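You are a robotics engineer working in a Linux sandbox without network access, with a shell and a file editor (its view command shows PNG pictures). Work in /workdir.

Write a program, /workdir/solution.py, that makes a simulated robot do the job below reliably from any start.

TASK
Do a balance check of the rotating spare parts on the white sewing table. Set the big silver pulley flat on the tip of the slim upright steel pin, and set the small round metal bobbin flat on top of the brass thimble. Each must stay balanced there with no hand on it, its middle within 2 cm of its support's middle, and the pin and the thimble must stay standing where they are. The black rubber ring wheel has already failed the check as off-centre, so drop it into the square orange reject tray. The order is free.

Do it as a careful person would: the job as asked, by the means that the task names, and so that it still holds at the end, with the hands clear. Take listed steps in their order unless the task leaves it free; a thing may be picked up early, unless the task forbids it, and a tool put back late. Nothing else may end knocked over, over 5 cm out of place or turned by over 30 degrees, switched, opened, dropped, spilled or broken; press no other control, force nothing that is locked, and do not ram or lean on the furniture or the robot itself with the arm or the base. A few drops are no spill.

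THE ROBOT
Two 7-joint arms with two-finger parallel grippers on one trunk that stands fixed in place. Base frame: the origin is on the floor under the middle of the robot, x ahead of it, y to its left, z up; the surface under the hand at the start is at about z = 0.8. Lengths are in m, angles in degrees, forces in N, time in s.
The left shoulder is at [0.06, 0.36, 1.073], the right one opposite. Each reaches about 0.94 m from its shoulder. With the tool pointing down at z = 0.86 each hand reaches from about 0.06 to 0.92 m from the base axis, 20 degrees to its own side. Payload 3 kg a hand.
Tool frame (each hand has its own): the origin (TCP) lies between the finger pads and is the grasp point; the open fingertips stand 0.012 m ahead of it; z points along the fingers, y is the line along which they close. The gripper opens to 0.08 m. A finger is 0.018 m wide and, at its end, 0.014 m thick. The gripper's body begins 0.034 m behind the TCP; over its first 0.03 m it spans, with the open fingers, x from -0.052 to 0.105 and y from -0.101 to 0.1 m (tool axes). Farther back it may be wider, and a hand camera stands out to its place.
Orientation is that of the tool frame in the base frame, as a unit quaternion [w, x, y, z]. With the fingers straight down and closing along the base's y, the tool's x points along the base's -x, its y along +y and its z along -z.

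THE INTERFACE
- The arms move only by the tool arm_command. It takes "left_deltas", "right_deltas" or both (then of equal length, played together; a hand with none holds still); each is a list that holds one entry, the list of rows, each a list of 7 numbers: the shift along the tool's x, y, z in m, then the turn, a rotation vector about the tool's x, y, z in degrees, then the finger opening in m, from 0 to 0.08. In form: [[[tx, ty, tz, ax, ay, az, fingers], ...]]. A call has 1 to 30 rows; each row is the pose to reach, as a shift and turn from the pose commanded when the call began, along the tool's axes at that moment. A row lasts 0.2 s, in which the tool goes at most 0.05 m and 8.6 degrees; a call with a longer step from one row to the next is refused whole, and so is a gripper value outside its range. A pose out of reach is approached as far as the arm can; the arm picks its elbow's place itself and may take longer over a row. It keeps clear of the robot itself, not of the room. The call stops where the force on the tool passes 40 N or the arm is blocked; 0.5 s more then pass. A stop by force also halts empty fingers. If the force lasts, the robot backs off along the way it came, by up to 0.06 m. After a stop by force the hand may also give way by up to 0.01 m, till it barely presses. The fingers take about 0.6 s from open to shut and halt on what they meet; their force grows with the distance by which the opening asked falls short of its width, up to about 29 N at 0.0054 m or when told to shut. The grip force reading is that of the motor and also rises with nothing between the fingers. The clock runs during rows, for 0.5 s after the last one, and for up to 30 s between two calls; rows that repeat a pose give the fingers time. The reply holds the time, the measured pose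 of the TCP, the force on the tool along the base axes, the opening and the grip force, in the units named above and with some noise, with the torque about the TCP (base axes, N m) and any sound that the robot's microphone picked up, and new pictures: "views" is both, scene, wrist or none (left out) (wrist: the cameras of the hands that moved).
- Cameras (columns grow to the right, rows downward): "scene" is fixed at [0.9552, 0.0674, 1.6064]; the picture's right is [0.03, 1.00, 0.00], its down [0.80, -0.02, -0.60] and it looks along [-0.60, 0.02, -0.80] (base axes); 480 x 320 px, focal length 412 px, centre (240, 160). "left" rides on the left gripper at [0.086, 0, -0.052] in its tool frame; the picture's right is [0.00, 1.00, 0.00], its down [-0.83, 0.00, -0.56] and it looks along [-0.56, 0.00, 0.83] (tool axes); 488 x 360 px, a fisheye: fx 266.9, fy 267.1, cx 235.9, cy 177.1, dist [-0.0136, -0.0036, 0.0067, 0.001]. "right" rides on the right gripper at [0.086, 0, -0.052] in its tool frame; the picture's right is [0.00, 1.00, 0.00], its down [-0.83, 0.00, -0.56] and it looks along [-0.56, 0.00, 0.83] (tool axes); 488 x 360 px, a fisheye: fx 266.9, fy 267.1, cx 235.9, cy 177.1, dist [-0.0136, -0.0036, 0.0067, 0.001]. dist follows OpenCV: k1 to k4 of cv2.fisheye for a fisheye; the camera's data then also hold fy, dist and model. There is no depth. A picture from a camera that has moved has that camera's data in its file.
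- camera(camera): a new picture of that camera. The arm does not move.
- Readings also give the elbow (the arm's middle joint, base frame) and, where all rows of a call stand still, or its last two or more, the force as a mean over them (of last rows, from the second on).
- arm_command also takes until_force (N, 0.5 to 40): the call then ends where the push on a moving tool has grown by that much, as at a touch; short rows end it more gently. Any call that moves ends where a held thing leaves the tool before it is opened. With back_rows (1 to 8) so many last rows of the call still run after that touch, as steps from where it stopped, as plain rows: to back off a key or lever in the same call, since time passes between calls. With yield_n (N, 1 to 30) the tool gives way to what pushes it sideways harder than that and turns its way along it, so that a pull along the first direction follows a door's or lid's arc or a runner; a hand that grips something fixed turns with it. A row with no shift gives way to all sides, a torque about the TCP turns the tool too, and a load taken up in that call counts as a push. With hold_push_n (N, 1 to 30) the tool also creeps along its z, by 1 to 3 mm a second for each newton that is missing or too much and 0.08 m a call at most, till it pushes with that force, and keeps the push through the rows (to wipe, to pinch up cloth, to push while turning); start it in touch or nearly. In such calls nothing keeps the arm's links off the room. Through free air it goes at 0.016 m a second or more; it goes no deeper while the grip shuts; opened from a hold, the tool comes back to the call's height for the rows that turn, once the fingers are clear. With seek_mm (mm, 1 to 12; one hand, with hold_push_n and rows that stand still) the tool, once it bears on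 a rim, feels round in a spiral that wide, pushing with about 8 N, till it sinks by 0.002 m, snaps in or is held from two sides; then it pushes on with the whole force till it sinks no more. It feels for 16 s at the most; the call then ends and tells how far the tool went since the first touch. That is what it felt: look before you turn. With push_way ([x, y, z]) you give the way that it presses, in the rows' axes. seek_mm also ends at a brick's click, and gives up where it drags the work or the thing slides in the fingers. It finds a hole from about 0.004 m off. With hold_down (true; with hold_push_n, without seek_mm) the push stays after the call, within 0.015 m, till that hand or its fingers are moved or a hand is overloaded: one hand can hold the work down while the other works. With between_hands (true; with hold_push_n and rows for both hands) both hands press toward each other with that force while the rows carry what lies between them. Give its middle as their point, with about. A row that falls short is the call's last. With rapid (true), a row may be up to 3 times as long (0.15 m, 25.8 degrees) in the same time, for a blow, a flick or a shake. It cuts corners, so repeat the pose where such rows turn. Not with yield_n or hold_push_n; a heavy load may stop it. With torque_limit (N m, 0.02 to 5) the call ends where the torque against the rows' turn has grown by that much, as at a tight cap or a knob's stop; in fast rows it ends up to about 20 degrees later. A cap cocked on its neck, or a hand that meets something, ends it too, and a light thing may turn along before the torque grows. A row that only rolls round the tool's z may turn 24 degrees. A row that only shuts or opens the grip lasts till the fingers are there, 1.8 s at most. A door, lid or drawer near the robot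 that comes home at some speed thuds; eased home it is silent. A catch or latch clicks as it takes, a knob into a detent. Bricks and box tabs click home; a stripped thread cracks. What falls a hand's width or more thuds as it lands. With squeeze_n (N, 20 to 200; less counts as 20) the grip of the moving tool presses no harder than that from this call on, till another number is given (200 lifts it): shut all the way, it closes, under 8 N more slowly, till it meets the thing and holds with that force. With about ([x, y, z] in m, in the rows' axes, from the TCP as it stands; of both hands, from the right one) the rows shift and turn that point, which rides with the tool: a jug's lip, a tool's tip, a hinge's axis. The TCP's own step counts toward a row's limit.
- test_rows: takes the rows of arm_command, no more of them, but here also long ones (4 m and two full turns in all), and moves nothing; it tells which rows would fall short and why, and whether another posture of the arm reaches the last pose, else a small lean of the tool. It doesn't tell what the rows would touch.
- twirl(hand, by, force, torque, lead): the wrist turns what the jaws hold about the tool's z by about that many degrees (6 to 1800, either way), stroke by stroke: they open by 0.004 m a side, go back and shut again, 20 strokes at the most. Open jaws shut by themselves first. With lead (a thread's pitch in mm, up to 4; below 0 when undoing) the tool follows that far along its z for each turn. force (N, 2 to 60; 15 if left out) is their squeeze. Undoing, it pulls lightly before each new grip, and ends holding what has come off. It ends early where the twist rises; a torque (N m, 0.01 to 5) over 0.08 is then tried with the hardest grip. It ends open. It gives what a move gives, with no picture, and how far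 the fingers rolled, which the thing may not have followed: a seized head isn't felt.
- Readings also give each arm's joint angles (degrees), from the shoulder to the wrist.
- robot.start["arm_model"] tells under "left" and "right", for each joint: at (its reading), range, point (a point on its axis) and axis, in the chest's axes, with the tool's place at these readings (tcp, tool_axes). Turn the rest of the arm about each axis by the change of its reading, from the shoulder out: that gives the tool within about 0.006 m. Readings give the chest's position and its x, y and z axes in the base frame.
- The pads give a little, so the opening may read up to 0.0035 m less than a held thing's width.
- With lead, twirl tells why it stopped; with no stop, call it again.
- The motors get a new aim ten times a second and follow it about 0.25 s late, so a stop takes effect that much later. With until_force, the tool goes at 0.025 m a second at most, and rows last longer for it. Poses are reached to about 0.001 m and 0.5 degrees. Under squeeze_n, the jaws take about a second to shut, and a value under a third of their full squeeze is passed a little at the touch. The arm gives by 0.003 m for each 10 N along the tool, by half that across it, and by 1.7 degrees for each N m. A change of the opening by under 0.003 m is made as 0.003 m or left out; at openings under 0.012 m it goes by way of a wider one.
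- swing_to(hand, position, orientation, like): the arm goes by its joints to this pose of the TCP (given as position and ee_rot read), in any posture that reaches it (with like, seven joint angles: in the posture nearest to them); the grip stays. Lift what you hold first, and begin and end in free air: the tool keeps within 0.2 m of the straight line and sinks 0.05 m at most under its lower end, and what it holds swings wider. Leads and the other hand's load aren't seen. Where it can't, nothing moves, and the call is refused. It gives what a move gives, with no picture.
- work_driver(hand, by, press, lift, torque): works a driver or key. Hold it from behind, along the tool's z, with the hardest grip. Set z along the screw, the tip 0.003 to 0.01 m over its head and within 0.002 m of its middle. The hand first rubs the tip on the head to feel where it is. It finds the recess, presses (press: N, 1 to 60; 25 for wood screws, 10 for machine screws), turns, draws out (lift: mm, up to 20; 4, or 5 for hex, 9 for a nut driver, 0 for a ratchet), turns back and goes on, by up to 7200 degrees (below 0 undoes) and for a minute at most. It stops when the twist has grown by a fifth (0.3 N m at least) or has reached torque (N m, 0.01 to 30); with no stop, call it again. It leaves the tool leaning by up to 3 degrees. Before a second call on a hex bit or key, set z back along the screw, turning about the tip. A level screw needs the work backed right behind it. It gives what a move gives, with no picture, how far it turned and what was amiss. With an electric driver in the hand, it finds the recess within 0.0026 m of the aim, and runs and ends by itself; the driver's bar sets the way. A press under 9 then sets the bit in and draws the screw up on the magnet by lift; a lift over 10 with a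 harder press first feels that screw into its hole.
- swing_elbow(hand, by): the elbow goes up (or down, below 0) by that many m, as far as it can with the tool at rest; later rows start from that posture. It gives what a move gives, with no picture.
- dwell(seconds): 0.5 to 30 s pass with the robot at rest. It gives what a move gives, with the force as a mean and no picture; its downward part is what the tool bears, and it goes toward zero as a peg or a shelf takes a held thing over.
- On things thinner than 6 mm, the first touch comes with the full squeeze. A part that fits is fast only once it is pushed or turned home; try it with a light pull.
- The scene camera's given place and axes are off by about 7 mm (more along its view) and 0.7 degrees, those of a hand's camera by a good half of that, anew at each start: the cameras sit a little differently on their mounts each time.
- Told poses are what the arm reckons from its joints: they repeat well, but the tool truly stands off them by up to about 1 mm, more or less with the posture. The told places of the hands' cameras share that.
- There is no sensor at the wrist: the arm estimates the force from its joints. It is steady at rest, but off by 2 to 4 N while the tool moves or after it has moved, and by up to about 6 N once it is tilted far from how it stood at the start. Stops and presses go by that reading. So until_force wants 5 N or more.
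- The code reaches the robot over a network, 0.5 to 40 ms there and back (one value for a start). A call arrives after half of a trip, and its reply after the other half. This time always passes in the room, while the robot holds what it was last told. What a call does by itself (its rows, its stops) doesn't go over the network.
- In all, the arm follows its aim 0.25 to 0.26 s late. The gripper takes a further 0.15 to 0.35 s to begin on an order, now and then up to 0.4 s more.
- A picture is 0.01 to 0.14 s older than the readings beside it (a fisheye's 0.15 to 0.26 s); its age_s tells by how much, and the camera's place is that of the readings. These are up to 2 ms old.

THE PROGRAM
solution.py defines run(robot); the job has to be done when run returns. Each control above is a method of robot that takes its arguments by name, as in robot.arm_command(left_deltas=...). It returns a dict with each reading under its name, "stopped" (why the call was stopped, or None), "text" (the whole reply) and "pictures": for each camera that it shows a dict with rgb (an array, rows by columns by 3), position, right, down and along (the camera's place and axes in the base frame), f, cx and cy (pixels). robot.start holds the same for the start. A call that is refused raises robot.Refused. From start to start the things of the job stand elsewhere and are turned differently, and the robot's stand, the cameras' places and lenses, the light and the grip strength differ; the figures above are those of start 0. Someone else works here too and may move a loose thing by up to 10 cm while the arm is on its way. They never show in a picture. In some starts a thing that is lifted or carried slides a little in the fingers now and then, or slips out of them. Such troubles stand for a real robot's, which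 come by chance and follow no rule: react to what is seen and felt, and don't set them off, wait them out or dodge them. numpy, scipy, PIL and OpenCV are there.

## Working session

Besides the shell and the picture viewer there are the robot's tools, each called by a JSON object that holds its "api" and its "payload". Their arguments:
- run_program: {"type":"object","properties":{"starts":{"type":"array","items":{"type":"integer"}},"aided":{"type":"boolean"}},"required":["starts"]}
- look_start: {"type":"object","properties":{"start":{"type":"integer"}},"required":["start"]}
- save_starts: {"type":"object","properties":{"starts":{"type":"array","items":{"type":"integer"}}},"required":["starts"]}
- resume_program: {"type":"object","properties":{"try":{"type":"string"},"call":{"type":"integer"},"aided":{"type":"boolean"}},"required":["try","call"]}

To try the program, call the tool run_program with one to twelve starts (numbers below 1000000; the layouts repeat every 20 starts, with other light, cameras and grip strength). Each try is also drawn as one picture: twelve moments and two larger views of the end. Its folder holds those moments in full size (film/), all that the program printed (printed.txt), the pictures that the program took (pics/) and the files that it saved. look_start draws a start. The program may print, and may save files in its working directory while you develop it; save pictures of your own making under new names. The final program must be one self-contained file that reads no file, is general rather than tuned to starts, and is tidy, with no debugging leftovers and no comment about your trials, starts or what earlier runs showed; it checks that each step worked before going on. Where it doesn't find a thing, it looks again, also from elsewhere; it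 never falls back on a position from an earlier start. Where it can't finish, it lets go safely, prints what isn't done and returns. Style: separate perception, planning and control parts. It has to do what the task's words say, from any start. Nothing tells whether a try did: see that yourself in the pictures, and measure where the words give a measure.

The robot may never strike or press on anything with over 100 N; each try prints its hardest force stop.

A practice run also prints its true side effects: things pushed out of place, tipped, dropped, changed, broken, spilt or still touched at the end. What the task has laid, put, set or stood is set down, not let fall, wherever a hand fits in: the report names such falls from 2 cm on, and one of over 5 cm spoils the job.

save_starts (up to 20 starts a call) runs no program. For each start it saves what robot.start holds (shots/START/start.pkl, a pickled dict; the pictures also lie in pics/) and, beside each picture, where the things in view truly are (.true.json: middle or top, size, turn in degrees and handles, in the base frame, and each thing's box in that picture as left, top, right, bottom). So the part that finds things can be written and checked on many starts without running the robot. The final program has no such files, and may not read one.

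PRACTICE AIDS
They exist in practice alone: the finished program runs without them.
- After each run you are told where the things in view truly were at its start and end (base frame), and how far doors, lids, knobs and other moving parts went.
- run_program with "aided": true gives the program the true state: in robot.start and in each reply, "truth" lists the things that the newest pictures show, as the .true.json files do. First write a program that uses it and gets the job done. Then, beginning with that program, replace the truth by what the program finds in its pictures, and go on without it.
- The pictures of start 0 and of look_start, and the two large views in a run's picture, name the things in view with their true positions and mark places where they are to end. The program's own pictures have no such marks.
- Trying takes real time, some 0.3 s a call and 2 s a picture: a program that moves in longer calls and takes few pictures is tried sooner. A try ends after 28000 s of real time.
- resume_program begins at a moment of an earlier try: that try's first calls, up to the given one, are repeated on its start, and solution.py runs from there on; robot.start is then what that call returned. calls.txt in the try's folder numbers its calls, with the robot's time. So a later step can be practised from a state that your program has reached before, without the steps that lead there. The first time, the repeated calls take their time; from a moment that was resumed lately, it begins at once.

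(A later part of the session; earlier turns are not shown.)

```bash
cd /workdir && wc -l src/*.py && cat src/p0_head.py src/p4_plan.py
```

```text
   35 src/p0_head.py
  272 src/p1_shapes.py
  128 src/p2_search.py
  158 src/p3_world.py
  206 src/p4_plan.py
  396 src/p5_control.py
 1195 total
"""Balance check of spare parts on a sewing table.

The rubber ring goes into the reject tray, the bobbin onto the thimble and the
pulley onto the pin. Things are found by fitting their outlines to the edges in
the hand cameras' pictures; the same sightings calibrate the cameras' mounts.
Lengths are in metres and angles in degrees unless a name says otherwise.
"""
from dataclasses import dataclass, field

import cv2
import numpy as np
from scipy import ndimage
from scipy.optimize import least_squares, minimize
from scipy.spatial.transform import Rotation

TABLE_Z = 0.8
UP = np.array([0.0, 0.0, 1.0])
SHOULDERS = {"left": np.array([0.06, 0.36, 1.073]), "right": np.array([0.06, -0.36, 1.073])}
FINGERTIP = 0.012
FULL_OPENING = 0.08


def turn(axis, degrees):
    return Rotation.from_euler(axis, degrees, degrees=True).as_matrix()


def above(xy, height=0.0):
    """The point at that height over the table."""
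    return np.array([xy[0], xy[1], TABLE_Z + height])


def length(vectors):
    return np.linalg.norm(vectors, axis=-1)


# ---------------------------------------------------------------------------
# Planning
# ---------------------------------------------------------------------------

TIP_GAP = 0.0015
CARRY_HEIGHT = 0.046
PASSING_GAP = 0.011
WRIST_REACH = (0.17, 0.706)
CAMERA_IN_TOOL = np.array([0.086, 0.0, -0.052])
LEANS = (0, -8, -15)
TRAY_LEANS = (0, -8, -15, -22)


def tool_axes(yaw, lean=0):
    """Fingers down, with the camera facing along `yaw`. A lean below zero points them that way too."""
    return turn("z", yaw) @ np.diag([-1.0, 1.0, -1.0]) @ turn("y", lean)


def bearing(side, point):
    way = point - SHOULDERS[side]
    return np.degrees(np.arctan2(way[1], way[0]))


def wrist_distance(side, tcp, axes):
    """How far the wrist is from the shoulder at a tool pose."""
    flange = tcp - 0.207 * axes[:, 2] - SHOULDERS[side]
    along = flange @ axes[:, 2]
    return np.hypot(along, length(flange - along * axes[:, 2]) - 0.088)


def reaches(side, tcp, axes):
    return WRIST_REACH[0] < wrist_distance(side, tcp, axes) < WRIST_REACH[1]


def least_lean(side, points, leans):
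    """The first of the leans with which the arm's fingertips reach all the points, or None."""
    for lean in leans:
        if all(reaches(side, point + FINGERTIP * UP, tool_axes(bearing(side, point), lean)) for point in points):
            return lean
    return None


def strain(side, points):
    """How far the most awkward of the points is from the middle of the arm's range."""
    return max(abs(length((point - SHOULDERS[side])[:2]) - 0.5) for point in points)


def choose_arm(part, target):
    """The side and lean that pick the part up, and whether that arm gets it to the target too."""
    options = []
    for side in SHOULDERS:
        pick_lean = least_lean(side, [part.foot], LEANS)
        if pick_lean is None:
            continue
        if target.name == "tray":
            lean = None if least_lean(side, [target.top], TRAY_LEANS) is None else pick_lean
        else:
            lean = least_lean(side, [part.foot, target.top], LEANS)
        options.append((lean is None, -(lean or pick_lean), strain(side, [part.foot, target.foot]), side))
    if not options:
        return None
    stranded, lean, _, side = min(options)
    return side, -lean, not stranded


def viewpoint(side, spot, yaw, height, back, lean=0):
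    """A tool pose with the camera `height` over the table and `back` short of `spot`, kept within reach."""
    axes = tool_axes(yaw, lean)
    tcp = above(spot, height) - back * turn("z", yaw)[:, 0] - axes @ CAMERA_IN_TOOL
    outward = turn("z", bearing(side, tcp))[:, 0]
    for _ in range(3):
        distance = wrist_distance(side, tcp, axes)
        tcp = tcp + outward * (np.clip(distance, WRIST_REACH[0] + 0.04, WRIST_REACH[1] - 0.005) - distance)
    return tcp, axes


def survey_poses(round_number):
    """Sides and tool poses from which the cameras cover the table; each round uses other ones."""
    shift, twist, height = [(0.0, 0, 0.25), (-0.07, 25, 0.22), (0.0, -20, 0.28)][round_number % 3]
    for x, yaw, lean in ((0.62, 15, 5), (0.46, -10, 15), (0.30, 15, 15)):
        for side, y, sign in (("right", -0.09, 1), ("left", 0.24, -1)):
            yield side, viewpoint(side, (max(x + shift, 0.3), y), sign * yaw + twist, height, 0.0, lean)


def rest_pose(side):
    return np.array([0.38, np.sign(SHOULDERS[side][1]) * 0.43, 1.1]), tool_axes(0)


def approach_opening(shape):
    return min(FULL_OPENING, 2 * shape.radius + 0.018)


def swing_to_level(axes, hold):
    """The turn about the tool's y that would bring the held part level."""
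    has, wants = hold.axes[:, 2], UP @ axes
    return np.degrees(np.arctan2(np.cross(has, wants)[1], has @ wants))


def placing_pose(axes, hold, top):
    """The tool pose, close to `axes`, that has the held part level with its foot at `top`."""
    swing = swing_to_level(axes, hold)
    if abs(swing) > 1.5:
        axes = axes @ turn("y", swing)
    return top - axes @ hold.foot, axes


class Planner:
    """Chooses hand poses and routes that keep clear of all that is on the table, but the part in hand."""

    CLUTTER_HEIGHT = 0.02

    def __init__(self, world, name):
        self.table, self.shape = world.table, SHAPES[name]
        posts = [(x, y, 0.0, TABLE_Z + self.CLUTTER_HEIGHT) for x, y, _ in world.clutter]
        self.owners = ["clutter"] * len(posts)
        for thing in world.things.values():
            if thing.name == "tray":
                spots = thing.foot + lattice(0.02, (-0.03, 0.03), (-0.03, 0.03), (0, 0)).reshape(-1, 3) @ thing.axes.T
                posts += [(x, y, 0.012, thing.top[2]) for x, y, _ in spots]
            elif thing.name != name:
                posts.append((*thing.foot[:2], thing.shape.radius, thing.top[2]))
            self.owners += [thing.name] * (len(posts) - len(self.owners))
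        self.posts = np.array(posts).reshape(-1, 4)

    def room(self, points, ignore=None):
        """Each point's distance from the nearest obstacle."""
        posts = self.posts[[owner != ignore for owner in self.owners]]
        sideways = np.maximum(length(points[..., None, :2] - posts[:, :2]) - posts[:, 2], 0)
        over = np.maximum(points[..., None, 2] - posts[:, 3], 0)
        return np.hypot(sideways, over).min(axis=-1, initial=1.0)

    def hazard(self, points):
        """How bad it would be if the part fell at each point: near or on a thing, or near the table's edge."""
        floor = points * [1, 1, 0] + TABLE_Z * UP
        crowding = np.maximum(1 - (self.room(floor) - self.shape.radius) / 0.04, 0)
        brink = np.maximum(1.5 - self.table.distance_to_edge(points) / 0.04, 0)
        return crowding ** 2 + brink ** 2

    def _pose_cost(self, tcp, axes, watched, ignore=None):
        """Grows as the open hand, or the camera's line of sight to `watched`, comes near an obstacle."""
        half = approach_opening(self.shape) / 2
        finger = [(0.0, 0.012), (0.014, 0.012), (0.017, -0.003), (0.022, -0.013), (0.027, -0.022)]
        hand = [(x, sign * (half + y), z) for x in (-0.01, 0, 0.01) for sign in (-1, 1) for y, z in finger]
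        hand = np.vstack([hand, lattice(0.02, (-0.052, 0.105), (-0.1, 0.1), (-0.034, -0.034)).reshape(-1, 3)])
        sight_line = np.linspace(tcp + axes @ CAMERA_IN_TOOL, watched, 20)
        tight = max(1 - self.room(tcp + hand @ axes.T, ignore).min() / 0.012, 0)
        hidden = max(1 - self.room(sight_line, ignore).min() / 0.015, 0)
        return 20 * tight ** 2 + hidden

    def _best_yaw(self, side, point, lean, cost):
        """The tool axes of least cost; among equals, those that leave the wrist straightest."""
        options = [(tool_axes(bearing(side, point) + twist, lean), twist) for twist in range(-100, 101, 10)]
        return min(options, key=lambda option: cost(option[0]) + 0.2 * (option[1] / 100) ** 2)[0]

    def table_pose(self, side, foot, lean):
        """The tool pose that has the fingers round the part lying at `foot`."""
        tilt = np.radians(abs(lean))
        rise = TIP_GAP + FINGERTIP * np.cos(tilt) + 0.009 * np.sin(tilt)

        def tcp(axes):
            return above(foot - axes[:, 2] * (rise - self.shape.height / 2), rise)

        axes = self._best_yaw(side, foot, lean, lambda axes: self._pose_cost(tcp(axes), axes, foot)
                              + 50 * (not reaches(side, tcp(axes), axes)))
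        return tcp(axes), axes

    def waiting_pose(self, side, support, lean):
        """The tool pose that holds the part beside its support, with the support in front of the camera."""
        def tcp(axes):
            ahead = np.cross(axes[:, 1], UP)
            return above(support.foot, CARRY_HEIGHT + FINGERTIP + TIP_GAP) + ahead * (self.shape.radius + 0.027)

        def cost(axes):
            placing = support.top + (FINGERTIP + TIP_GAP) * UP
            within = reaches(side, tcp(axes), axes) and reaches(side, placing, axes)
            return self._pose_cost(placing, axes, support.top, support.name) + self.hazard(tcp(axes)) + 50 * (not within)

        axes = self._best_yaw(side, support.foot, lean, cost)
        return tcp(axes), axes

    def route(self, side, start, end):
        """Two waypoints and the end of a short way over bare table."""
        step = 0.01
        grid = lattice(step, (0.2, 0.9), (-0.35, 0.45), (end[2], end[2]))[:, :, 0]
        hazards = np.array([self.hazard(row) for row in grid])

        def cost(here, there):
            points = here + np.linspace(0, 1, 40).reshape(-1, *[1] * max(here.ndim, there.ndim)) * (there - here)
            index = np.moveaxis((points[..., :2] - grid[0, 0, :2]) / step, -1, 0)
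            risk = ndimage.map_coordinates(hazards, index, order=1, mode="nearest").mean(axis=0)
            return length(there - here) * (1 + 6 * risk)

        corners = grid[::3, ::3].reshape(-1, 3)
        corners = corners[length(corners - start) + length(corners - end) < length(end - start) + 0.25]
        corners = np.array([(start + end) / 2] + [corner for corner in corners if strain(side, [corner]) < 0.24])
        total = cost(start, corners)[:, None] + cost(corners[:, None], corners[None]) + cost(corners, end)
        first, second = np.unravel_index(np.argmin(total), total.shape)
        return [corners[first], corners[second], end]

    def free_spot(self, near, sides):
        """A bare place on the table, close to `near`, that the arms on those sides all reach."""
        spots = lattice(0.02, (0.25, 0.75), (-0.3, 0.4), (TABLE_Z, TABLE_Z)).reshape(-1, 3)
        spots = np.array([spot for spot in spots if all(strain(side, [spot]) < 0.2 for side in sides)])
        return spots[np.argmin(self.hazard(spots) + length(spots - above(near)))]
```

```bash
cd /workdir && cat src/p5_control.py
```

```text
# ---------------------------------------------------------------------------
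# Control: one arm
# ---------------------------------------------------------------------------

class Setback(Exception):
    """A step did not work; the job may be taken up again."""


class NotFound(Exception):
    """A thing was not found although it was looked for from several places."""


class Arm:
    """Moves one hand in the base frame. Every move starts from the measured pose, so errors don't add up."""

    ROW_TIME = 0.2
    ROW_TURN = 7.5
    MOST_ROWS = 30
    TOUCH_FORCE = 6

    def __init__(self, robot, side, mount):
        self.robot, self.side, self.mount = robot, side, mount
        self.asked_opening = FULL_OPENING
        self._read(robot.start)

    def _read(self, reply):
        w, x, y, z = reply[f"{self.side}_ee_rot"]
        self.axes = Rotation.from_quat([x, y, z, w]).as_matrix()
        self.tcp = np.array(reply[f"{self.side}_position"])
        self.opening = reply[f"{self.side}_opening"]

    def _send(self, steps, **options):
        rows = [[*map(float, step), float(self.asked_opening)] for step in steps]
        try:
            reply = self.robot.arm_command(**{f"{self.side}_deltas": [rows]}, **options)
        except self.robot.Refused as refusal:
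            raise Setback(f"a move was refused: {refusal}") from refusal
        self._read(reply)
        return reply

    def _play(self, poses, **options):
        """Go through the poses, one a row. Returns why the arm stopped early, or None."""
        for first in range(0, len(poses), self.MOST_ROWS):
            steps = [[*(tcp - self.tcp) @ self.axes, *Rotation.from_matrix(self.axes.T @ axes).as_rotvec(degrees=True)]
                     for tcp, axes in poses[first:first + self.MOST_ROWS]]
            stopped = self._send(steps, **options)["stopped"]
            if stopped:
                return stopped
        return None

    def follow(self, points, axes=None, speed=0.22):
        """Go through the points while turning to `axes`, starting and ending gently."""
        points = np.array([self.tcp, *points])
        axes = self.axes if axes is None else axes
        swing = Rotation.from_matrix(self.axes.T @ axes).as_rotvec()
        gone = np.append(0, np.cumsum(length(np.diff(points, axis=0)) + 1e-9))
        even_rows = max(gone[-1] / (speed * self.ROW_TIME), np.degrees(length(swing)) / self.ROW_TURN)
        pace = np.convolve(np.ones(int(np.ceil(even_rows))), np.ones(3))
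        poses = [(np.array([np.interp(share * gone[-1], gone, column) for column in points.T]),
                  self.axes @ cv2.Rodrigues(share * swing)[0]) for share in np.cumsum(pace) / pace.sum()]
        stopped = self._play(poses)
        if stopped:
            raise Setback(stopped)
        if length(self.tcp - points[-1]) > 0.008 or Rotation.from_matrix(self.axes.T @ axes).magnitude() > 0.05:
            raise Setback(f"the {self.side} hand fell short of its pose")

    def move(self, tcp, axes=None, speed=0.22):
        self.follow([tcp], axes, speed)

    def rise_to(self, z, speed=0.1):
        if self.tcp[2] < z - 0.001:
            self.move([*self.tcp[:2], z], speed=speed)

    def trim(self, tcp, axes, tolerance):
        """Take out what is left of the error across the table, at the present height."""
        for _ in range(3):
            if length((tcp - self.tcp)[:2]) > tolerance:
                self.move([*tcp[:2], self.tcp[2]], axes, speed=0.02)

    def feel(self, tcp, creep):
        """Go straight to `tcp`, the last `creep` of the way very slowly. Returns whether a touch ended it."""
        way = tcp - self.tcp
        brisk = max(length(way) - creep, 0)
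        marks = np.append(np.arange(0, brisk, 0.004), np.arange(brisk, length(way), 0.0006))[1:]
        poses = [(self.tcp + way * mark / length(way), self.axes) for mark in marks] + [(tcp, self.axes)]
        return self._play(poses, until_force=self.TOUCH_FORCE) is not None

    def set_fingers(self, opening):
        self.asked_opening = opening
        self._send(np.zeros((3, 6)))

    def open_to(self, opening):
        for _ in range(3):
            if self.asked_opening == opening and abs(self.opening - opening) < 0.003:
                return
            self.set_fingers(opening)
        raise Setback("the fingers did not open as asked")

    def look(self):
        """A view taken after a still row, since a picture is older than the readings beside it."""
        picture = self._send(np.zeros((1, 6)), views="wrist")["pictures"][self.side]
        return View(picture, self.mount, self.tcp, self.axes, self.opening)


# ---------------------------------------------------------------------------
# Control: the job
# ---------------------------------------------------------------------------

# The tallest stack comes last, so that the hand never has to work low beside it.
JOBS = {"ring": "tray", "bobbin": "thimble", "pulley": "pin"}
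SQUEEZE = {"ring": 0.004, "bobbin": 0.008, "pulley": 0.009}
TRAVEL_Z = TABLE_Z + 0.1
BALANCE_TOLERANCE = 0.001
MOST_TRIES = 8


class Worker:
    """Does the jobs with one arm at a time, checking each step and starting over after a setback."""

    def __init__(self, robot):
        self.world = World()
        self.arms = {side: Arm(robot, side, self.world.mounts[side]) for side in SHOULDERS}
        self.arm = self.arms["left"]
        self.surveys = 0
        self.part = self.hold = self.lean = None

    # Getting about

    def travel(self, arm, tcp, axes):
        """Move an empty hand, over the tops of all things."""
        if length((tcp - arm.tcp)[:2]) < 0.08 and min(tcp[2], arm.tcp[2]) > self.hover_z() - 0.005:
            arm.move(tcp, axes)
            return
        arm.rise_to(self.hover_z())
        arm.follow([[*point[:2], max(point[2], TRAVEL_Z)] for point in (arm.tcp, tcp)] + [tcp], axes)

    def hover_z(self):
        tops = [thing.top[2] for thing in self.world.things.values()]
        return max(tops + [TABLE_Z + TrayRim.height]) + FINGERTIP + 0.018

    def rest(self, arm):
        tcp, axes = rest_pose(arm.side)
        if length(arm.tcp - tcp) > 0.02:
            self.travel(arm, tcp, axes)

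    def use(self, side):
        for arm in self.arms.values():
            if arm.side != side:
                self.rest(arm)
        self.arm = self.arms[side]

    def use_nearest(self, spot):
        if strain(self.arm.side, [spot]) > 0.22:
            self.use(min(SHOULDERS, key=lambda side: strain(side, [spot])))
        else:
            self.use(self.arm.side)

    # Looking

    def look_at(self, spot, twist, height, back, lean=0):
        arm = self.arm
        self.travel(arm, *viewpoint(arm.side, spot, bearing(arm.side, spot) + twist, height, back, lean))
        return arm.look()

    def survey(self):
        views = []
        for side, pose in survey_poses(self.surveys):
            self.arms[side].asked_opening = FULL_OPENING
            self.travel(self.arms[side], *pose)
            views.append(self.arms[side].look())
        self.world.map_table(views, thorough=self.surveys > 0)
        self.surveys += 1

    def locate(self, name):
        """The thing, looked for first where it was last known and then all over the table."""
        world = self.world
        if name not in world.things and name in world.last_known and name != "tray":
            spot = world.last_known[name]
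            self.use_nearest(spot)
            views = [self.look_at(spot, twist, 0.21, 0.07, lean=12) for twist in (-35, 35)]
            places = world.table.CELLS[world.table.top]
            world.find_part(name, views, places[length(places - spot) < 0.14])
        for _ in range(3):
            if name not in world.things:
                self.survey()
        if name not in world.things:
            raise NotFound(f"the {name} is not to be seen standing on the table")
        return world.things[name]

    def confirm(self, name, view):
        if not self.world.sight(name, view):
            self.world.lose(name)
            raise Setback(f"the {name} is not where it was")
        return self.world.things[name]

    def examine(self, name):
        """Measure a target from close by. Views from far apart also pin down the camera's mount."""
        spot = self.world.things[name].foot
        if name == "tray":
            self.confirm(name, self.look_at(spot, 0, 0.19, 0.08))
            return
        height = self.hover_z() - TABLE_Z - CAMERA_IN_TOOL[2]
        sightings = [self.world.sight(name, self.look_at(spot, twist, height, 0.055)) for twist in (-55, 55)]
        if not all(sightings):
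            self.confirm(name, self.look_at(spot, 0, height, 0.045))

    def inspect(self, name):
        """Whether the part is where the job wants it, judged from up to three sides."""
        target = self.locate(JOBS[name])
        self.use_nearest(target.foot)
        height, back = (0.19, 0.07) if target.name == "tray" else (0.155, 0.07)
        return any(self.world.shows_done(name, target.name, self.look_at(target.foot, twist, height, back))
                   for twist in (0, 45, -45))

    # Handling

    def holding(self):
        arm = self.arm
        return (self.part is not None and arm.opening > arm.asked_opening + 0.001
                and -0.0045 < arm.opening - 2 * SHAPES[self.part].radius < 0.003)

    def check_grip(self):
        if not self.holding():
            raise Setback(f"the {self.part} is not in the fingers")

    def pick(self, name, lean):
        arm, world = self.arm, self.world
        planner = Planner(world, name)
        tcp, axes = planner.table_pose(arm.side, world.things[name].foot, lean)
        self.travel(arm, np.array([*tcp[:2], self.hover_z()]), axes)
        arm.open_to(approach_opening(SHAPES[name]))
        offset = tcp - world.things[name].foot
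        tcp = self.confirm(name, arm.look()).foot + offset
        arm.trim(tcp, axes, 0.002)
        if arm.feel(tcp, creep=0.002) and arm.tcp[2] > tcp[2] + 0.002:
            world.lose(name)
            raise Setback(f"the fingers met something on their way down to the {name}")
        if world.sight(name, arm.look()):
            arm.trim(world.things[name].foot + offset, axes, 0.0015)
        foot = world.things[name].foot
        self.part, self.lean, self.hold = name, lean, Hold((foot - arm.tcp) @ arm.axes * [1, 0, 1], arm.axes.T)
        world.lose(name)
        arm.set_fingers(2 * SHAPES[name].radius - SQUEEZE[name])
        self.check_grip()

    def carry(self, tcp, axes):
        arm = self.arm
        arm.rise_to(tcp[2], speed=0.06)
        self.check_grip()
        arm.follow(Planner(self.world, self.part).route(arm.side, arm.tcp, tcp), axes, speed=0.11)
        self.check_grip()

    def release(self):
        """Open the fingers, and withdraw straight up from whatever was between them."""
        arm, name = self.arm, self.part
        self.world.lose(name, near=arm.tcp)
        arm.open_to(approach_opening(SHAPES[name]))
        self.part = None
        arm.rise_to(TRAVEL_Z, speed=0.06)

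    def set_down(self, near, sides):
        """Put the held part down on a bare place of the table."""
        arm = self.arm
        planner = Planner(self.world, self.part)
        tcp, axes = planner.table_pose(arm.side, planner.free_spot(near, sides), self.lean)
        self.carry(tcp + CARRY_HEIGHT * UP, axes)
        arm.feel(tcp, creep=0.01)
        self.release()

    def drop_in_tray(self):
        arm, tray = self.arm, self.world.things["tray"]
        axes = tool_axes(bearing(arm.side, tray.foot), least_lean(arm.side, [tray.top], TRAY_LEANS) or 0)
        over = above(tray.foot, CARRY_HEIGHT + FINGERTIP + TIP_GAP)
        self.carry(over, axes)
        tray = self.confirm("tray", arm.look())
        self.check_grip()
        arm.feel(tray.top + (FINGERTIP + 0.004) * UP, creep=0.002)
        self.release()

    def measure_hold(self, view):
        self.check_grip()
        hold = fit_held(view, SHAPES[self.part], self.hold)
        if hold.score < LEAST_SCORE[self.part]:
            raise Setback(f"the {self.part} does not sit well in the fingers")
        self.hold = hold

    def balance_on(self, name):
        """Lower the held part till it touches its support, and let go once it is seen level and centred."""
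        arm, shape = self.arm, SHAPES[self.part]
        self.carry(*Planner(self.world, self.part).waiting_pose(arm.side, self.world.things[name], self.lean))
        view = arm.look()
        top = self.confirm(name, view).top
        self.measure_hold(view)
        tcp, axes = placing_pose(arm.axes, self.hold, top)
        passing_z = tcp[2] + PASSING_GAP
        arm.follow([[*arm.tcp[:2], passing_z], [*tcp[:2], passing_z]], axes, speed=0.08)
        for _ in range(5):
            tcp, axes = placing_pose(arm.axes, self.hold, top)
            if not arm.feel(tcp + 0.003 * UP, creep=0.001):
                arm.trim(tcp, axes, 0.0005)
                arm.feel(np.array([*arm.tcp[:2], tcp[2] - 0.004]), creep=0.01)
            view = arm.look()
            self.measure_hold(view)
            if abs((arm.tcp + arm.axes @ self.hold.foot - top)[2]) < 0.0015:
                self.hold = fit_resting(view, shape, self.hold, top[2])
                off_centre = length(arm.tcp + arm.axes @ self.hold.foot - top)
                if off_centre < BALANCE_TOLERANCE and abs(swing_to_level(arm.axes, self.hold)) < 3:
                    self.release()
                    return
            arm.move(arm.tcp + 0.004 * UP, placing_pose(arm.axes, self.hold, top)[1], speed=0.02)
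        raise Setback(f"the {self.part} could not be centred on the {name}")

    # The jobs

    def transfer(self, name):
        """One try at getting a part to its target. Returns whether it was let go there."""
        target, part = self.locate(JOBS[name]), self.locate(name)
        choice = choose_arm(part, target)
        if choice is None:
            raise NotFound(f"the {name} lies out of reach")
        side, lean, direct = choice
        self.use(side)
        if not direct:
            self.pick(name, lean)
            self.set_down(part.foot, SHOULDERS)
            return False
        self.examine(target.name)
        self.pick(name, lean)
        if target.name == "tray":
            self.drop_in_tray()
        else:
            self.balance_on(target.name)
        return True

    def free_hand(self):
        """After a setback: put down what is still held, and bring the hand clear."""
        if self.holding():
            try:
                self.set_down(self.arm.tcp, [self.arm.side])
            except Setback:
                if self.holding():
                    self.arm.feel(above(self.arm.tcp, FINGERTIP), creep=0.01)
        if self.part:
            self.release()
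        self.arm.rise_to(TRAVEL_Z, speed=0.06)

    def may_be_at_target(self, name):
        world, target = self.world, self.world.things.get(JOBS[name])
        return (name not in world.things and name in world.last_known and target is not None
                and length(world.last_known[name] - target.foot) < target.shape.radius + 0.03)

    def complete(self, name):
        for _ in range(MOST_TRIES):
            try:
                self.free_hand()
                if self.may_be_at_target(name) and self.inspect(name):
                    return True
                self.transfer(name)
            except Setback as setback:
                print(f"{name}: {setback}; trying again")
            except NotFound as reason:
                print(f"{name}: {reason}")
                break
        return False

    def still_done(self, name):
        try:
            self.free_hand()
            if self.inspect(name):
                return True
        except (Setback, NotFound) as reason:
            print(f"{name}: {reason}")
        self.world.lose(name)
        return False

    def withdraw(self):
        for step in (self.free_hand, *(lambda arm=arm: self.rest(arm) for arm in self.arms.values())):
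            try:
                step()
            except Setback as setback:
                print(f"while withdrawing: {setback}")


def run(robot):
    worker = Worker(robot)
    done = set()
    try:
        for _ in range(2):
            done |= {name for name in JOBS if name not in done and worker.complete(name)}
            done = {name for name in JOBS if name in done and worker.still_done(name)}
            if len(done) == len(JOBS):
                break
    finally:
        worker.withdraw()
    for name, target in JOBS.items():
        print(f"{'done' if name in done else 'NOT done'}: {name} {'in' if target == 'tray' else 'on'} the {target}")
```

```bash
cd /workdir && cat src/p1_shapes.py src/p2_search.py
```

```text
# ---------------------------------------------------------------------------
# Perception: shapes and pictures
# ---------------------------------------------------------------------------

class Shape:
    """A turned part, given by its section: (radius, height) corners in mm, counter-clockwise.

    `creases` are the corners that show as a line even where they are not on the silhouette.
    """

    CELL = 0.0002

    def __init__(self, section, creases):
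        self.section = np.array(section) / 1000.0
        self.creases = creases
        self.radius, self.height = self.section.max(axis=0)
        cells = np.int32(np.round(self.section / self.CELL))
        solid = np.zeros(cells.max(axis=0)[::-1] + 3, np.uint8)
        self.solid = ndimage.binary_erosion(cv2.fillPoly(solid, [cells], 1), border_value=1)

    def outline(self, eye, spacing):
        """Points and tangents of the edges that show from `eye`, all in the part's own frame."""
        sides = np.roll(self.section, -1, axis=0) - self.section
        spread, bearing = np.hypot(eye[0], eye[1]), np.arctan2(eye[1], eye[0])
        points, tangents = [], []
        for corner, ((radius, height), side) in enumerate(zip(self.section, sides)):
            if radius == 0:
                continue
            angles = np.linspace(0, 2 * np.pi, max(12, int(2 * np.pi * radius / spacing)), endpoint=False)
            facing = [dz * (spread * np.cos(angles) - radius) > dr * (eye[2] - height)
                      for dr, dz in (sides[corner - 1], side)]
            shown = facing[0] | facing[1] if corner in self.creases else facing[0] ^ facing[1]
            cos, sin = np.cos(angles[shown] + bearing), np.sin(angles[shown] + bearing)
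            points.append(np.column_stack([radius * cos, radius * sin, np.full(len(cos), height)]))
            tangents.append(np.column_stack([-sin, cos, np.zeros(len(cos))]))
            grazing = side[0] * (eye[2] - height) + side[1] * radius
            count = int(length(side) * spread / length(eye) / spacing)
            if count and abs(grazing) < abs(side[1]) * spread:
                for angle in bearing + np.array([-1, 1]) * np.arccos(grazing / (side[1] * spread)):
                    frame = np.array([[np.cos(angle), np.sin(angle), 0], UP])
                    along = (np.arange(count)[:, None] + 0.5) / count
                    points.append((self.section[corner] + along * side) @ frame)
                    tangents.append(np.tile(side @ frame / length(side), (count, 1)))
        points, tangents = np.vstack(points), np.vstack(tangents)
        shown = ~self._hidden(points, eye)
        return points[shown], tangents[shown]

    def _hidden(self, points, eye):
        rays = (eye - points) / length(eye - points)[:, None]
        steps = np.geomspace(0.0008, 2 * self.radius + self.height, 24)
        probes = points + steps[:, None, None] * rays
        rows = np.clip(np.round(probes[..., 2] / self.CELL), -1, self.solid.shape[0] - 1).astype(int)
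        columns = np.minimum(np.round(length(probes[..., :2]) / self.CELL), self.solid.shape[1] - 1).astype(int)
        return self.solid[rows, columns].any(axis=0)


class TrayRim:
    """The square tray, known by the outer and the inner edge of its rim."""

    radius = 0.04
    height = 0.035
    wall = 0.0025

    def outline(self, eye, spacing):
        run = np.arange(-0.034, 0.0341, spacing)
        side = np.array([(x, y, self.height) for x in (self.radius, self.radius - self.wall) for y in run])
        quarters = [turn("z", angle) for angle in (0, 90, 180, 270)]
        return (np.vstack([side @ quarter.T for quarter in quarters]),
                np.vstack([np.tile(quarter[:, 1], (len(side), 1)) for quarter in quarters]))


SHAPES = {
    "tray": TrayRim(),
    "pulley": Shape([(0, 0), (29.8, 0), (29.8, 3), (21, 7), (21, 9), (29.8, 13), (29.8, 16), (11.65, 16),
                     (11.65, 22.5), (10.6, 24), (0, 24)], creases={1, 2, 5, 6, 8, 9}),
    "ring": Shape([(11.4, 0), (13.4, 0), (15.2, 2.4), (15.2, 3.6), (13.4, 6), (11.4, 6), (9.6, 3.6), (9.6, 2.4)],
                  creases=set()),
    "thimble": Shape([(0, 0), (9, 0), (9, 1.3), (8.7, 1.8), (6.75, 17.6), (3.9, 21), (0, 21)], creases={5}),
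    "bobbin": Shape([(2.65, 0), (10.4, 0), (10.4, 8.9), (2.65, 8.9)], creases={2, 3}),
    "pin": Shape([(0, 0), (6.85, 0), (6.85, 16), (3.85, 19), (3.85, 34), (0, 34)], creases={2, 3, 4}),
}


def sample(image, pixels):
    """Interpolated values of an image at a 2-d array of (column, row) places; zero outside."""
    return np.float32(cv2.remap(image, np.float32(pixels), None, cv2.INTER_LINEAR))


def edge_field(rgb):
    """Thin edges at twice the picture's resolution, as (cos, sin) of twice their normal's angle.

    The doubled angle makes light-on-dark and dark-on-light alike, which shiny parts need.
    Any edge well over the picture's grain has a strength of about one.
    """
    mix = np.float32([[1 / 3, 1 / 3, 1 / 3], [0.4, 0.1, -0.5]])
    channels = cv2.resize(np.float32(rgb) @ mix.T, None, fx=2, fy=2, interpolation=cv2.INTER_CUBIC)
    detail = cv2.GaussianBlur(channels, None, 1.8) - 0.7 * cv2.GaussianBlur(channels, None, 9)
    gy, gx = np.gradient(detail, axis=(0, 1))
    doubled = np.dstack([(gx * gx - gy * gy).sum(axis=2), (2 * gx * gy).sum(axis=2)])
    energy = np.hypot(doubled[..., 0], doubled[..., 1])
    angle = np.arctan2(doubled[..., 1], doubled[..., 0]) / 2
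    normal = np.dstack([np.cos(angle), np.sin(angle)])
    pixels = np.float32(np.dstack(np.indices(energy.shape)[::-1]))
    ridge = (energy > sample(energy, pixels + normal)) & (energy >= sample(energy, pixels - normal))
    grain = 30 * np.percentile(energy[::4, ::4], 30) + 0.03
    blur = 1.8
    thin = doubled * (ridge / (energy + grain))[..., None]
    return np.float32(cv2.GaussianBlur(thin, None, blur) * blur * np.sqrt(2 * np.pi))


class View:
    """A hand camera's picture. `mount` is that camera's shared correction: shift, then turn in radians."""

    def __init__(self, picture, mount, tcp, axes, opening):
        self.rgb = np.ascontiguousarray(picture["rgb"])
        self.edges = edge_field(self.rgb)
        self.mount, self.tcp, self.axes = mount, tcp, axes
        self.told_eye = np.array(picture["position"], float)
        self.told_axes = np.column_stack([picture[name] for name in ("right", "down", "along")])
        self.focal = np.array([picture["f"], picture["fy"]])
        self.centre = np.array([picture["cx"], picture["cy"]])
        self.lens = np.append(np.array(picture["dist"])[::-1], 1.0)
        self.clear = self._clear_of_hand(opening)

    @property
    def eye(self):
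        return self.told_eye + self.told_axes @ self.mount[:3]

    def project(self, points):
        local = (points - self.eye) @ (self.told_axes @ cv2.Rodrigues(self.mount[3:])[0])
        off_axis = np.maximum(length(local[..., :2]), 1e-9)
        angle = np.minimum(np.arctan2(off_axis, local[..., 2]), 1.5)
        bent = angle * np.polyval(self.lens, angle ** 2)
        return self.centre + self.focal * local[..., :2] * (bent / off_axis)[..., None]

    def slopes(self, points):
        """How the points' pixels move with a shift along each of the base's three axes."""
        pixels = self.project(points)
        return np.array([(self.project(points + 1e-4 * axis) - pixels).ravel() / 1e-4 for axis in np.eye(3)])

    def pixel_size(self, point):
        return length(point - self.eye) / self.focal[0]

    def shows(self, points):
        return sample(self.clear, self.project(np.atleast_2d(points))[None])[0] > 0.99

    def colours(self, points):
        return sample(self.rgb, self.project(np.atleast_2d(points))[None])[0]

    def _clear_of_hand(self, opening):
        """One where the picture shows the room, zero where it shows the gripper or its own border."""
        clear = np.zeros(self.rgb.shape[:2], np.float32)
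        clear[3:-3, 3:-3] = 1
        finger = [(0.0, 0.012), (0.014, 0.012), (0.027, -0.022), (0.027, -0.04), (0.0, -0.04)]
        blocks = [[(x, sign * (opening / 2 + y), z) for x in (-0.01, 0.01) for y, z in finger] for sign in (-1, 1)]
        blocks += [[(x, y + dy, z) for x in (-0.03, 0.021) for dy in (0, 0.02) for z in (-0.033, -0.06)]
                   for y in np.arange(-0.11, 0.1, 0.02)]
        for block in blocks:
            corners = self.project(self.tcp + np.array(block) @ self.axes.T)
            cv2.fillConvexPoly(clear, cv2.convexHull(np.int32(np.round(corners))), 0)
        return clear


class Template:
    """A shape's outline as one view would show it at a pose, for scoring poses close to that one."""

    def __init__(self, view, shape, foot, axes=np.eye(3)):
        self.view, self.foot = view, foot
        self.pixel_size = view.pixel_size(foot)
        spacing = max(2 * self.pixel_size, shape.radius / 10)
        points, tangents = shape.outline((view.eye - foot) @ axes, spacing)
        points, tangents = foot + points @ axes.T, tangents @ axes.T
        shown = view.shows(points)
        self.usable = shown.mean() > 0.6
        self.points = points[shown]
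        self.pixels = view.project(self.points)
        run = view.project(self.points + 1e-4 * tangents[shown]) - self.pixels
        doubled = 2 * np.arctan2(run[:, 0], -run[:, 1])
        self.normals = np.float32(np.column_stack([np.cos(doubled), np.sin(doubled)]))

    def _score(self, pixels):
        found = sample(self.view.edges, 2 * pixels + 0.5)
        return found.reshape(len(found), -1) @ self.normals.ravel() / len(self.normals)

    def scan(self, shifts):
        """How well the outline matches, up to about one, at each of many small shifts."""
        view, foot = self.view, self.foot
        moves = (np.float32(shifts) @ np.float32(view.slopes(self.points))).reshape(len(shifts), -1, 2)
        bend = view.project(foot + shifts) - view.project(foot) - shifts @ view.slopes(foot)
        return self._score(np.float32(self.pixels) + moves + np.float32(bend)[:, None])

    def polish(self, directions, hinge=None):
        """The nearest best match by shifts along `directions` and a tilt about `hinge`: foot, turn, score."""
        middle = self.points.mean(axis=0)
        lever = length(self.points - middle).mean()
        count = len(directions) + (hinge is not None)

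        def motion(steps):
            tilt = np.zeros(3) if hinge is None else hinge * steps[-1] * self.pixel_size / lever
            return middle + self.pixel_size * steps[:len(directions)] @ directions, cv2.Rodrigues(tilt)[0]

        def mismatch(steps):
            place, tilt = motion(steps)
            return -self._score(self.view.project(place + (self.points - middle) @ tilt.T)[None])[0]

        simplex = np.vstack([np.zeros(count), 0.7 * np.eye(count)])
        best = minimize(mismatch, simplex[0], method="Nelder-Mead",
                        options={"initial_simplex": simplex, "xatol": 0.03, "fatol": 1e-3})
        place, tilt = motion(best.x)
        return place + tilt @ (self.foot - middle), tilt, -best.fun


def lattice(step, *spans):
    """All points with that step within the (low, high) spans, one span for each axis."""
    ticks = [np.arange(low, high + step / 2, step) for low, high in spans]
    return np.stack(np.meshgrid(*ticks, indexing="ij"), axis=-1)


def fit_upright(view, shape, foot, reach, axes=np.eye(3)):
    """The best foot and score of an upright shape within `reach` of `foot`, at the same height."""
    template = Template(view, shape, foot, axes)
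    if template.usable:
        step = max(0.8 * template.pixel_size, reach / 25)
        shifts = lattice(step, (-reach, reach), (-reach, reach), (0, 0)).reshape(-1, 3)
        template = Template(view, shape, foot + shifts[np.argmax(template.scan(shifts))], axes)
    if not template.usable:
        return foot, 0.0
    foot, _, score = template.polish(np.eye(3)[:2])
    return foot, score


def fit_tray(view, foot, reach):
    """The tray's best foot, axes and score within `reach` of `foot`."""
    fits = [(*fit_upright(view, SHAPES["tray"], foot, reach, turn("z", yaw)), yaw) for yaw in range(0, 90, 2)]
    foot, score, yaw = max(fits, key=lambda fit: fit[1])
    return foot, turn("z", yaw), score


@dataclass
class Hold:
    """How a part sits in the fingers: its foot and axes in the tool frame, and how well that matched."""

    foot: np.ndarray
    axes: np.ndarray
    score: float = 0.0


def fit_held(view, shape, hold):
    """The hold as the view shows it. The part may have slid along the pads or swung between them."""
    ahead, across, down = view.axes.T
    shifts = lattice(0.0004, (-0.012, 0.012), (-0.0004, 0.0004), (-0.006, 0.013)).reshape(-1, 3) @ view.axes.T
    foot, axes = view.tcp + view.axes @ hold.foot, view.axes @ hold.axes
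    fits = []
    for swing in range(-20, 21, 5):
        swung = cv2.Rodrigues(across * np.radians(swing))[0] @ axes
        template = Template(view, shape, foot, swung)
        if template.usable:
            template = Template(view, shape, foot + shifts[np.argmax(template.scan(shifts))], swung)
        if template.usable:
            place, tilt, score = template.polish(np.array([ahead, across, down]), across)
            fits.append(Hold((place - view.tcp) @ view.axes, view.axes.T @ tilt @ swung, score))
    return max(fits, key=lambda fit: fit.score, default=Hold(hold.foot, hold.axes))


def fit_resting(view, shape, hold, z):
    """The hold of a part whose foot is known to be at height `z`, which settles its distance."""
    sight_line = view.tcp + view.axes @ hold.foot - view.eye
    template = Template(view, shape, view.eye + sight_line * (z - view.eye[2]) / sight_line[2], view.axes @ hold.axes)
    place, tilt, score = template.polish(np.eye(3)[:2], view.axes[:, 1])
    return Hold((place - view.tcp) @ view.axes, view.axes.T @ tilt @ view.axes @ hold.axes, score)


# ---------------------------------------------------------------------------
# Perception: the table and the search for things on it
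# ---------------------------------------------------------------------------

def circle(centre, radius, count=16):
    angles = np.linspace(0, 2 * np.pi, count, endpoint=False)
    return centre + radius * np.column_stack([np.cos(angles), np.sin(angles), np.zeros(count)])


def largest_patch(mask):
    labels, count = ndimage.label(mask)
    return labels == 1 + np.argmax(np.bincount(labels.ravel())[1:]) if count else mask


def is_orange(tint):
    return (tint[..., 1] < 0.65 * tint[..., 0]) & (tint[..., 2] < 0.55 * tint[..., 0]) & (tint[..., 0] > 0.15)


def is_brass(tint):
    return (tint[..., 1] > 0.6 * tint[..., 0]) & (tint[..., 2] < 0.65 * tint[..., 0])


def is_grey(tint):
    return tint.min(axis=-1) > 0.8 * tint.max(axis=-1)


class TableMap:
    """A plan of the table from several high views.

    `top` is the whole table top, `busy` is where some view shows anything on it,
    `taken` is where most views do, and `orange` is where the tray's rim may be.
    """

    CELL = 0.0025
    CELLS = lattice(CELL, (0.15, 0.95), (-0.42, 0.52), (TABLE_Z, TABLE_Z))[:, :, 0]

    def __init__(self, views):
        seen, plain, rim_seen, orange = np.sum([self._votes(view) for view in views], axis=0)
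        bare = largest_patch(ndimage.binary_opening(plain > 0.6 * seen, iterations=2))
        hull = np.zeros(bare.shape, np.uint8)
        if bare.any():
            cv2.fillConvexPoly(hull, cv2.convexHull(cv2.findNonZero(np.uint8(bare))), 1)
        self.inset = ndimage.distance_transform_edt(hull) * self.CELL
        self.top = self.inset > 0.006
        self.busy = self.top & (plain <= 0.7 * seen)
        self.taken = ndimage.binary_opening(self.top & (plain < 0.5 * seen), iterations=2)
        self.orange = (orange > 0.7 * rim_seen) & ndimage.binary_dilation(self.top, iterations=30)

    def _votes(self, view):
        """For each cell: whether the view shows it, as plain table; and the same at rim height, as orange."""
        clear = cv2.erode(view.clear, np.ones((15, 31)))
        steep = length(self.CELLS - view.eye) < 1.75 * (view.eye[2] - TABLE_Z)
        pixels, rim_pixels = view.project(self.CELLS), view.project(self.CELLS + TrayRim.height * UP)
        shown, rim_shown = (steep & (sample(clear, places) > 0.99) for places in (pixels, rim_pixels))
        shade = np.log(cv2.GaussianBlur(view.rgb.mean(axis=2), None, 1.0) + 5)
        smooth = shown & (sample(cv2.dilate(np.hypot(*np.gradient(shade)), np.ones((5, 5))), pixels) < 0.035)
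        if not smooth.any():
            return np.zeros((4, *shown.shape), bool)
        colours = sample(view.rgb, pixels)
        brightness = colours.mean(axis=2)
        white = np.median(colours[smooth & (brightness >= 0.7 * np.percentile(brightness[smooth], 90))], axis=0) + 1
        plain = smooth & is_grey(colours / white) & (brightness > 0.4 * white.mean())
        return np.array([shown, plain, rim_shown, rim_shown & is_orange(sample(view.rgb, rim_pixels) / white)])

    def distance_to_edge(self, points):
        index = np.round((points[..., :2] - self.CELLS[0, 0, :2]) / self.CELL).astype(int)
        index = np.clip(index, 0, np.array(self.inset.shape) - 1)
        return self.inset[index[..., 0], index[..., 1]]


def has_colours_of(name, view, foot):
    """Whether the colours inside a fitted outline are those of that part."""
    shape = SHAPES[name]
    top = foot + shape.height * UP
    around = view.colours(circle(above(foot), shape.radius + 0.012))
    white = around[np.argsort(around.sum(axis=1))[9:14]].mean(axis=0) + 1
    if name == "tray":
        return is_orange(np.median(view.colours(circle(top, 0.03)), axis=0))
    if name == "thimble":
        return is_brass(np.median(view.colours(circle((foot + top) / 2, 0.004)), axis=0) / white)
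    if name == "ring":
        return np.percentile(view.colours(circle((foot + top) / 2, 0.0125)) / white, 75) < 0.5
    face = np.median(view.colours(circle(top, 0.65 * shape.radius)), axis=0) / white
    if name == "bobbin" and (view.colours(top) / white).mean() > 0.85 * face.mean():
        return False
    return face.min() > 0.6 * face.max()


def search(name, views, places, slack):
    """The likeliest places of a part among `places`, best first, as (score, foot).

    Each view may be off by `slack`, since the cameras' mounts are only roughly known.
    """
    shape, tile, step = SHAPES[name], 0.04, 0.001
    half = tile / 2 + slack
    shifts = lattice(step, (-half, half), (-half, half), (0, 0))[:, :, 0]
    border = int(round(slack / step))
    inner = np.s_[border:len(shifts) - border, border:len(shifts) - border]
    candidates = []
    for centre in np.unique(np.round(places[:, :2] / tile), axis=0) * tile:
        foot = above(centre)
        nearest = sorted((view for view in views if view.shows(circle(foot, tile / 2 + shape.radius, 8)).all()),
                         key=lambda view: view.pixel_size(foot))[:3]
        maps = [Template(view, shape, foot).scan(shifts.reshape(-1, 3)).reshape(shifts.shape[:2]) for view in nearest]
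        if maps:
            agreed = np.mean([ndimage.maximum_filter(scores, 2 * border + 1) for scores in maps], axis=0)
            agreed = ndimage.uniform_filter(agreed, 3)[inner] + 0.05 * maps[0][inner]
            candidates.append((agreed.max(), foot + shifts[inner].reshape(-1, 3)[np.argmax(agreed)], nearest))
    found = []
    for _, foot, nearest in sorted(candidates, key=lambda candidate: -candidate[0])[:10]:
        fits = [fit for view in nearest for fit in [fit_upright(view, shape, foot, 2 * slack)]
                if fit[1] > 0 and has_colours_of(name, view, fit[0])]
        if fits:
            score = sum(score for _, score in fits) / (len(nearest) + 0.3)
            found.append((score, np.median([place for place, _ in fits], axis=0)))
    return sorted(found, key=lambda hit: -hit[0])


def shows_ring_in_tray(view, foot, axes):
    """Whether a ring's worth of black shows through the tray's opening."""
    step = 0.001
    opening = lattice(step, (-0.034, 0.034), (-0.034, 0.034), (TrayRim.height, TrayRim.height)).reshape(-1, 3)
    points = foot + opening @ axes.T
    red, green, _ = view.colours(points[view.shows(points)]).T
    black = (red < 0.5 * np.median(red)) & (red - green < 0.2 * np.median(red - green))
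    return black.sum() * step ** 2 > 1e-4
```

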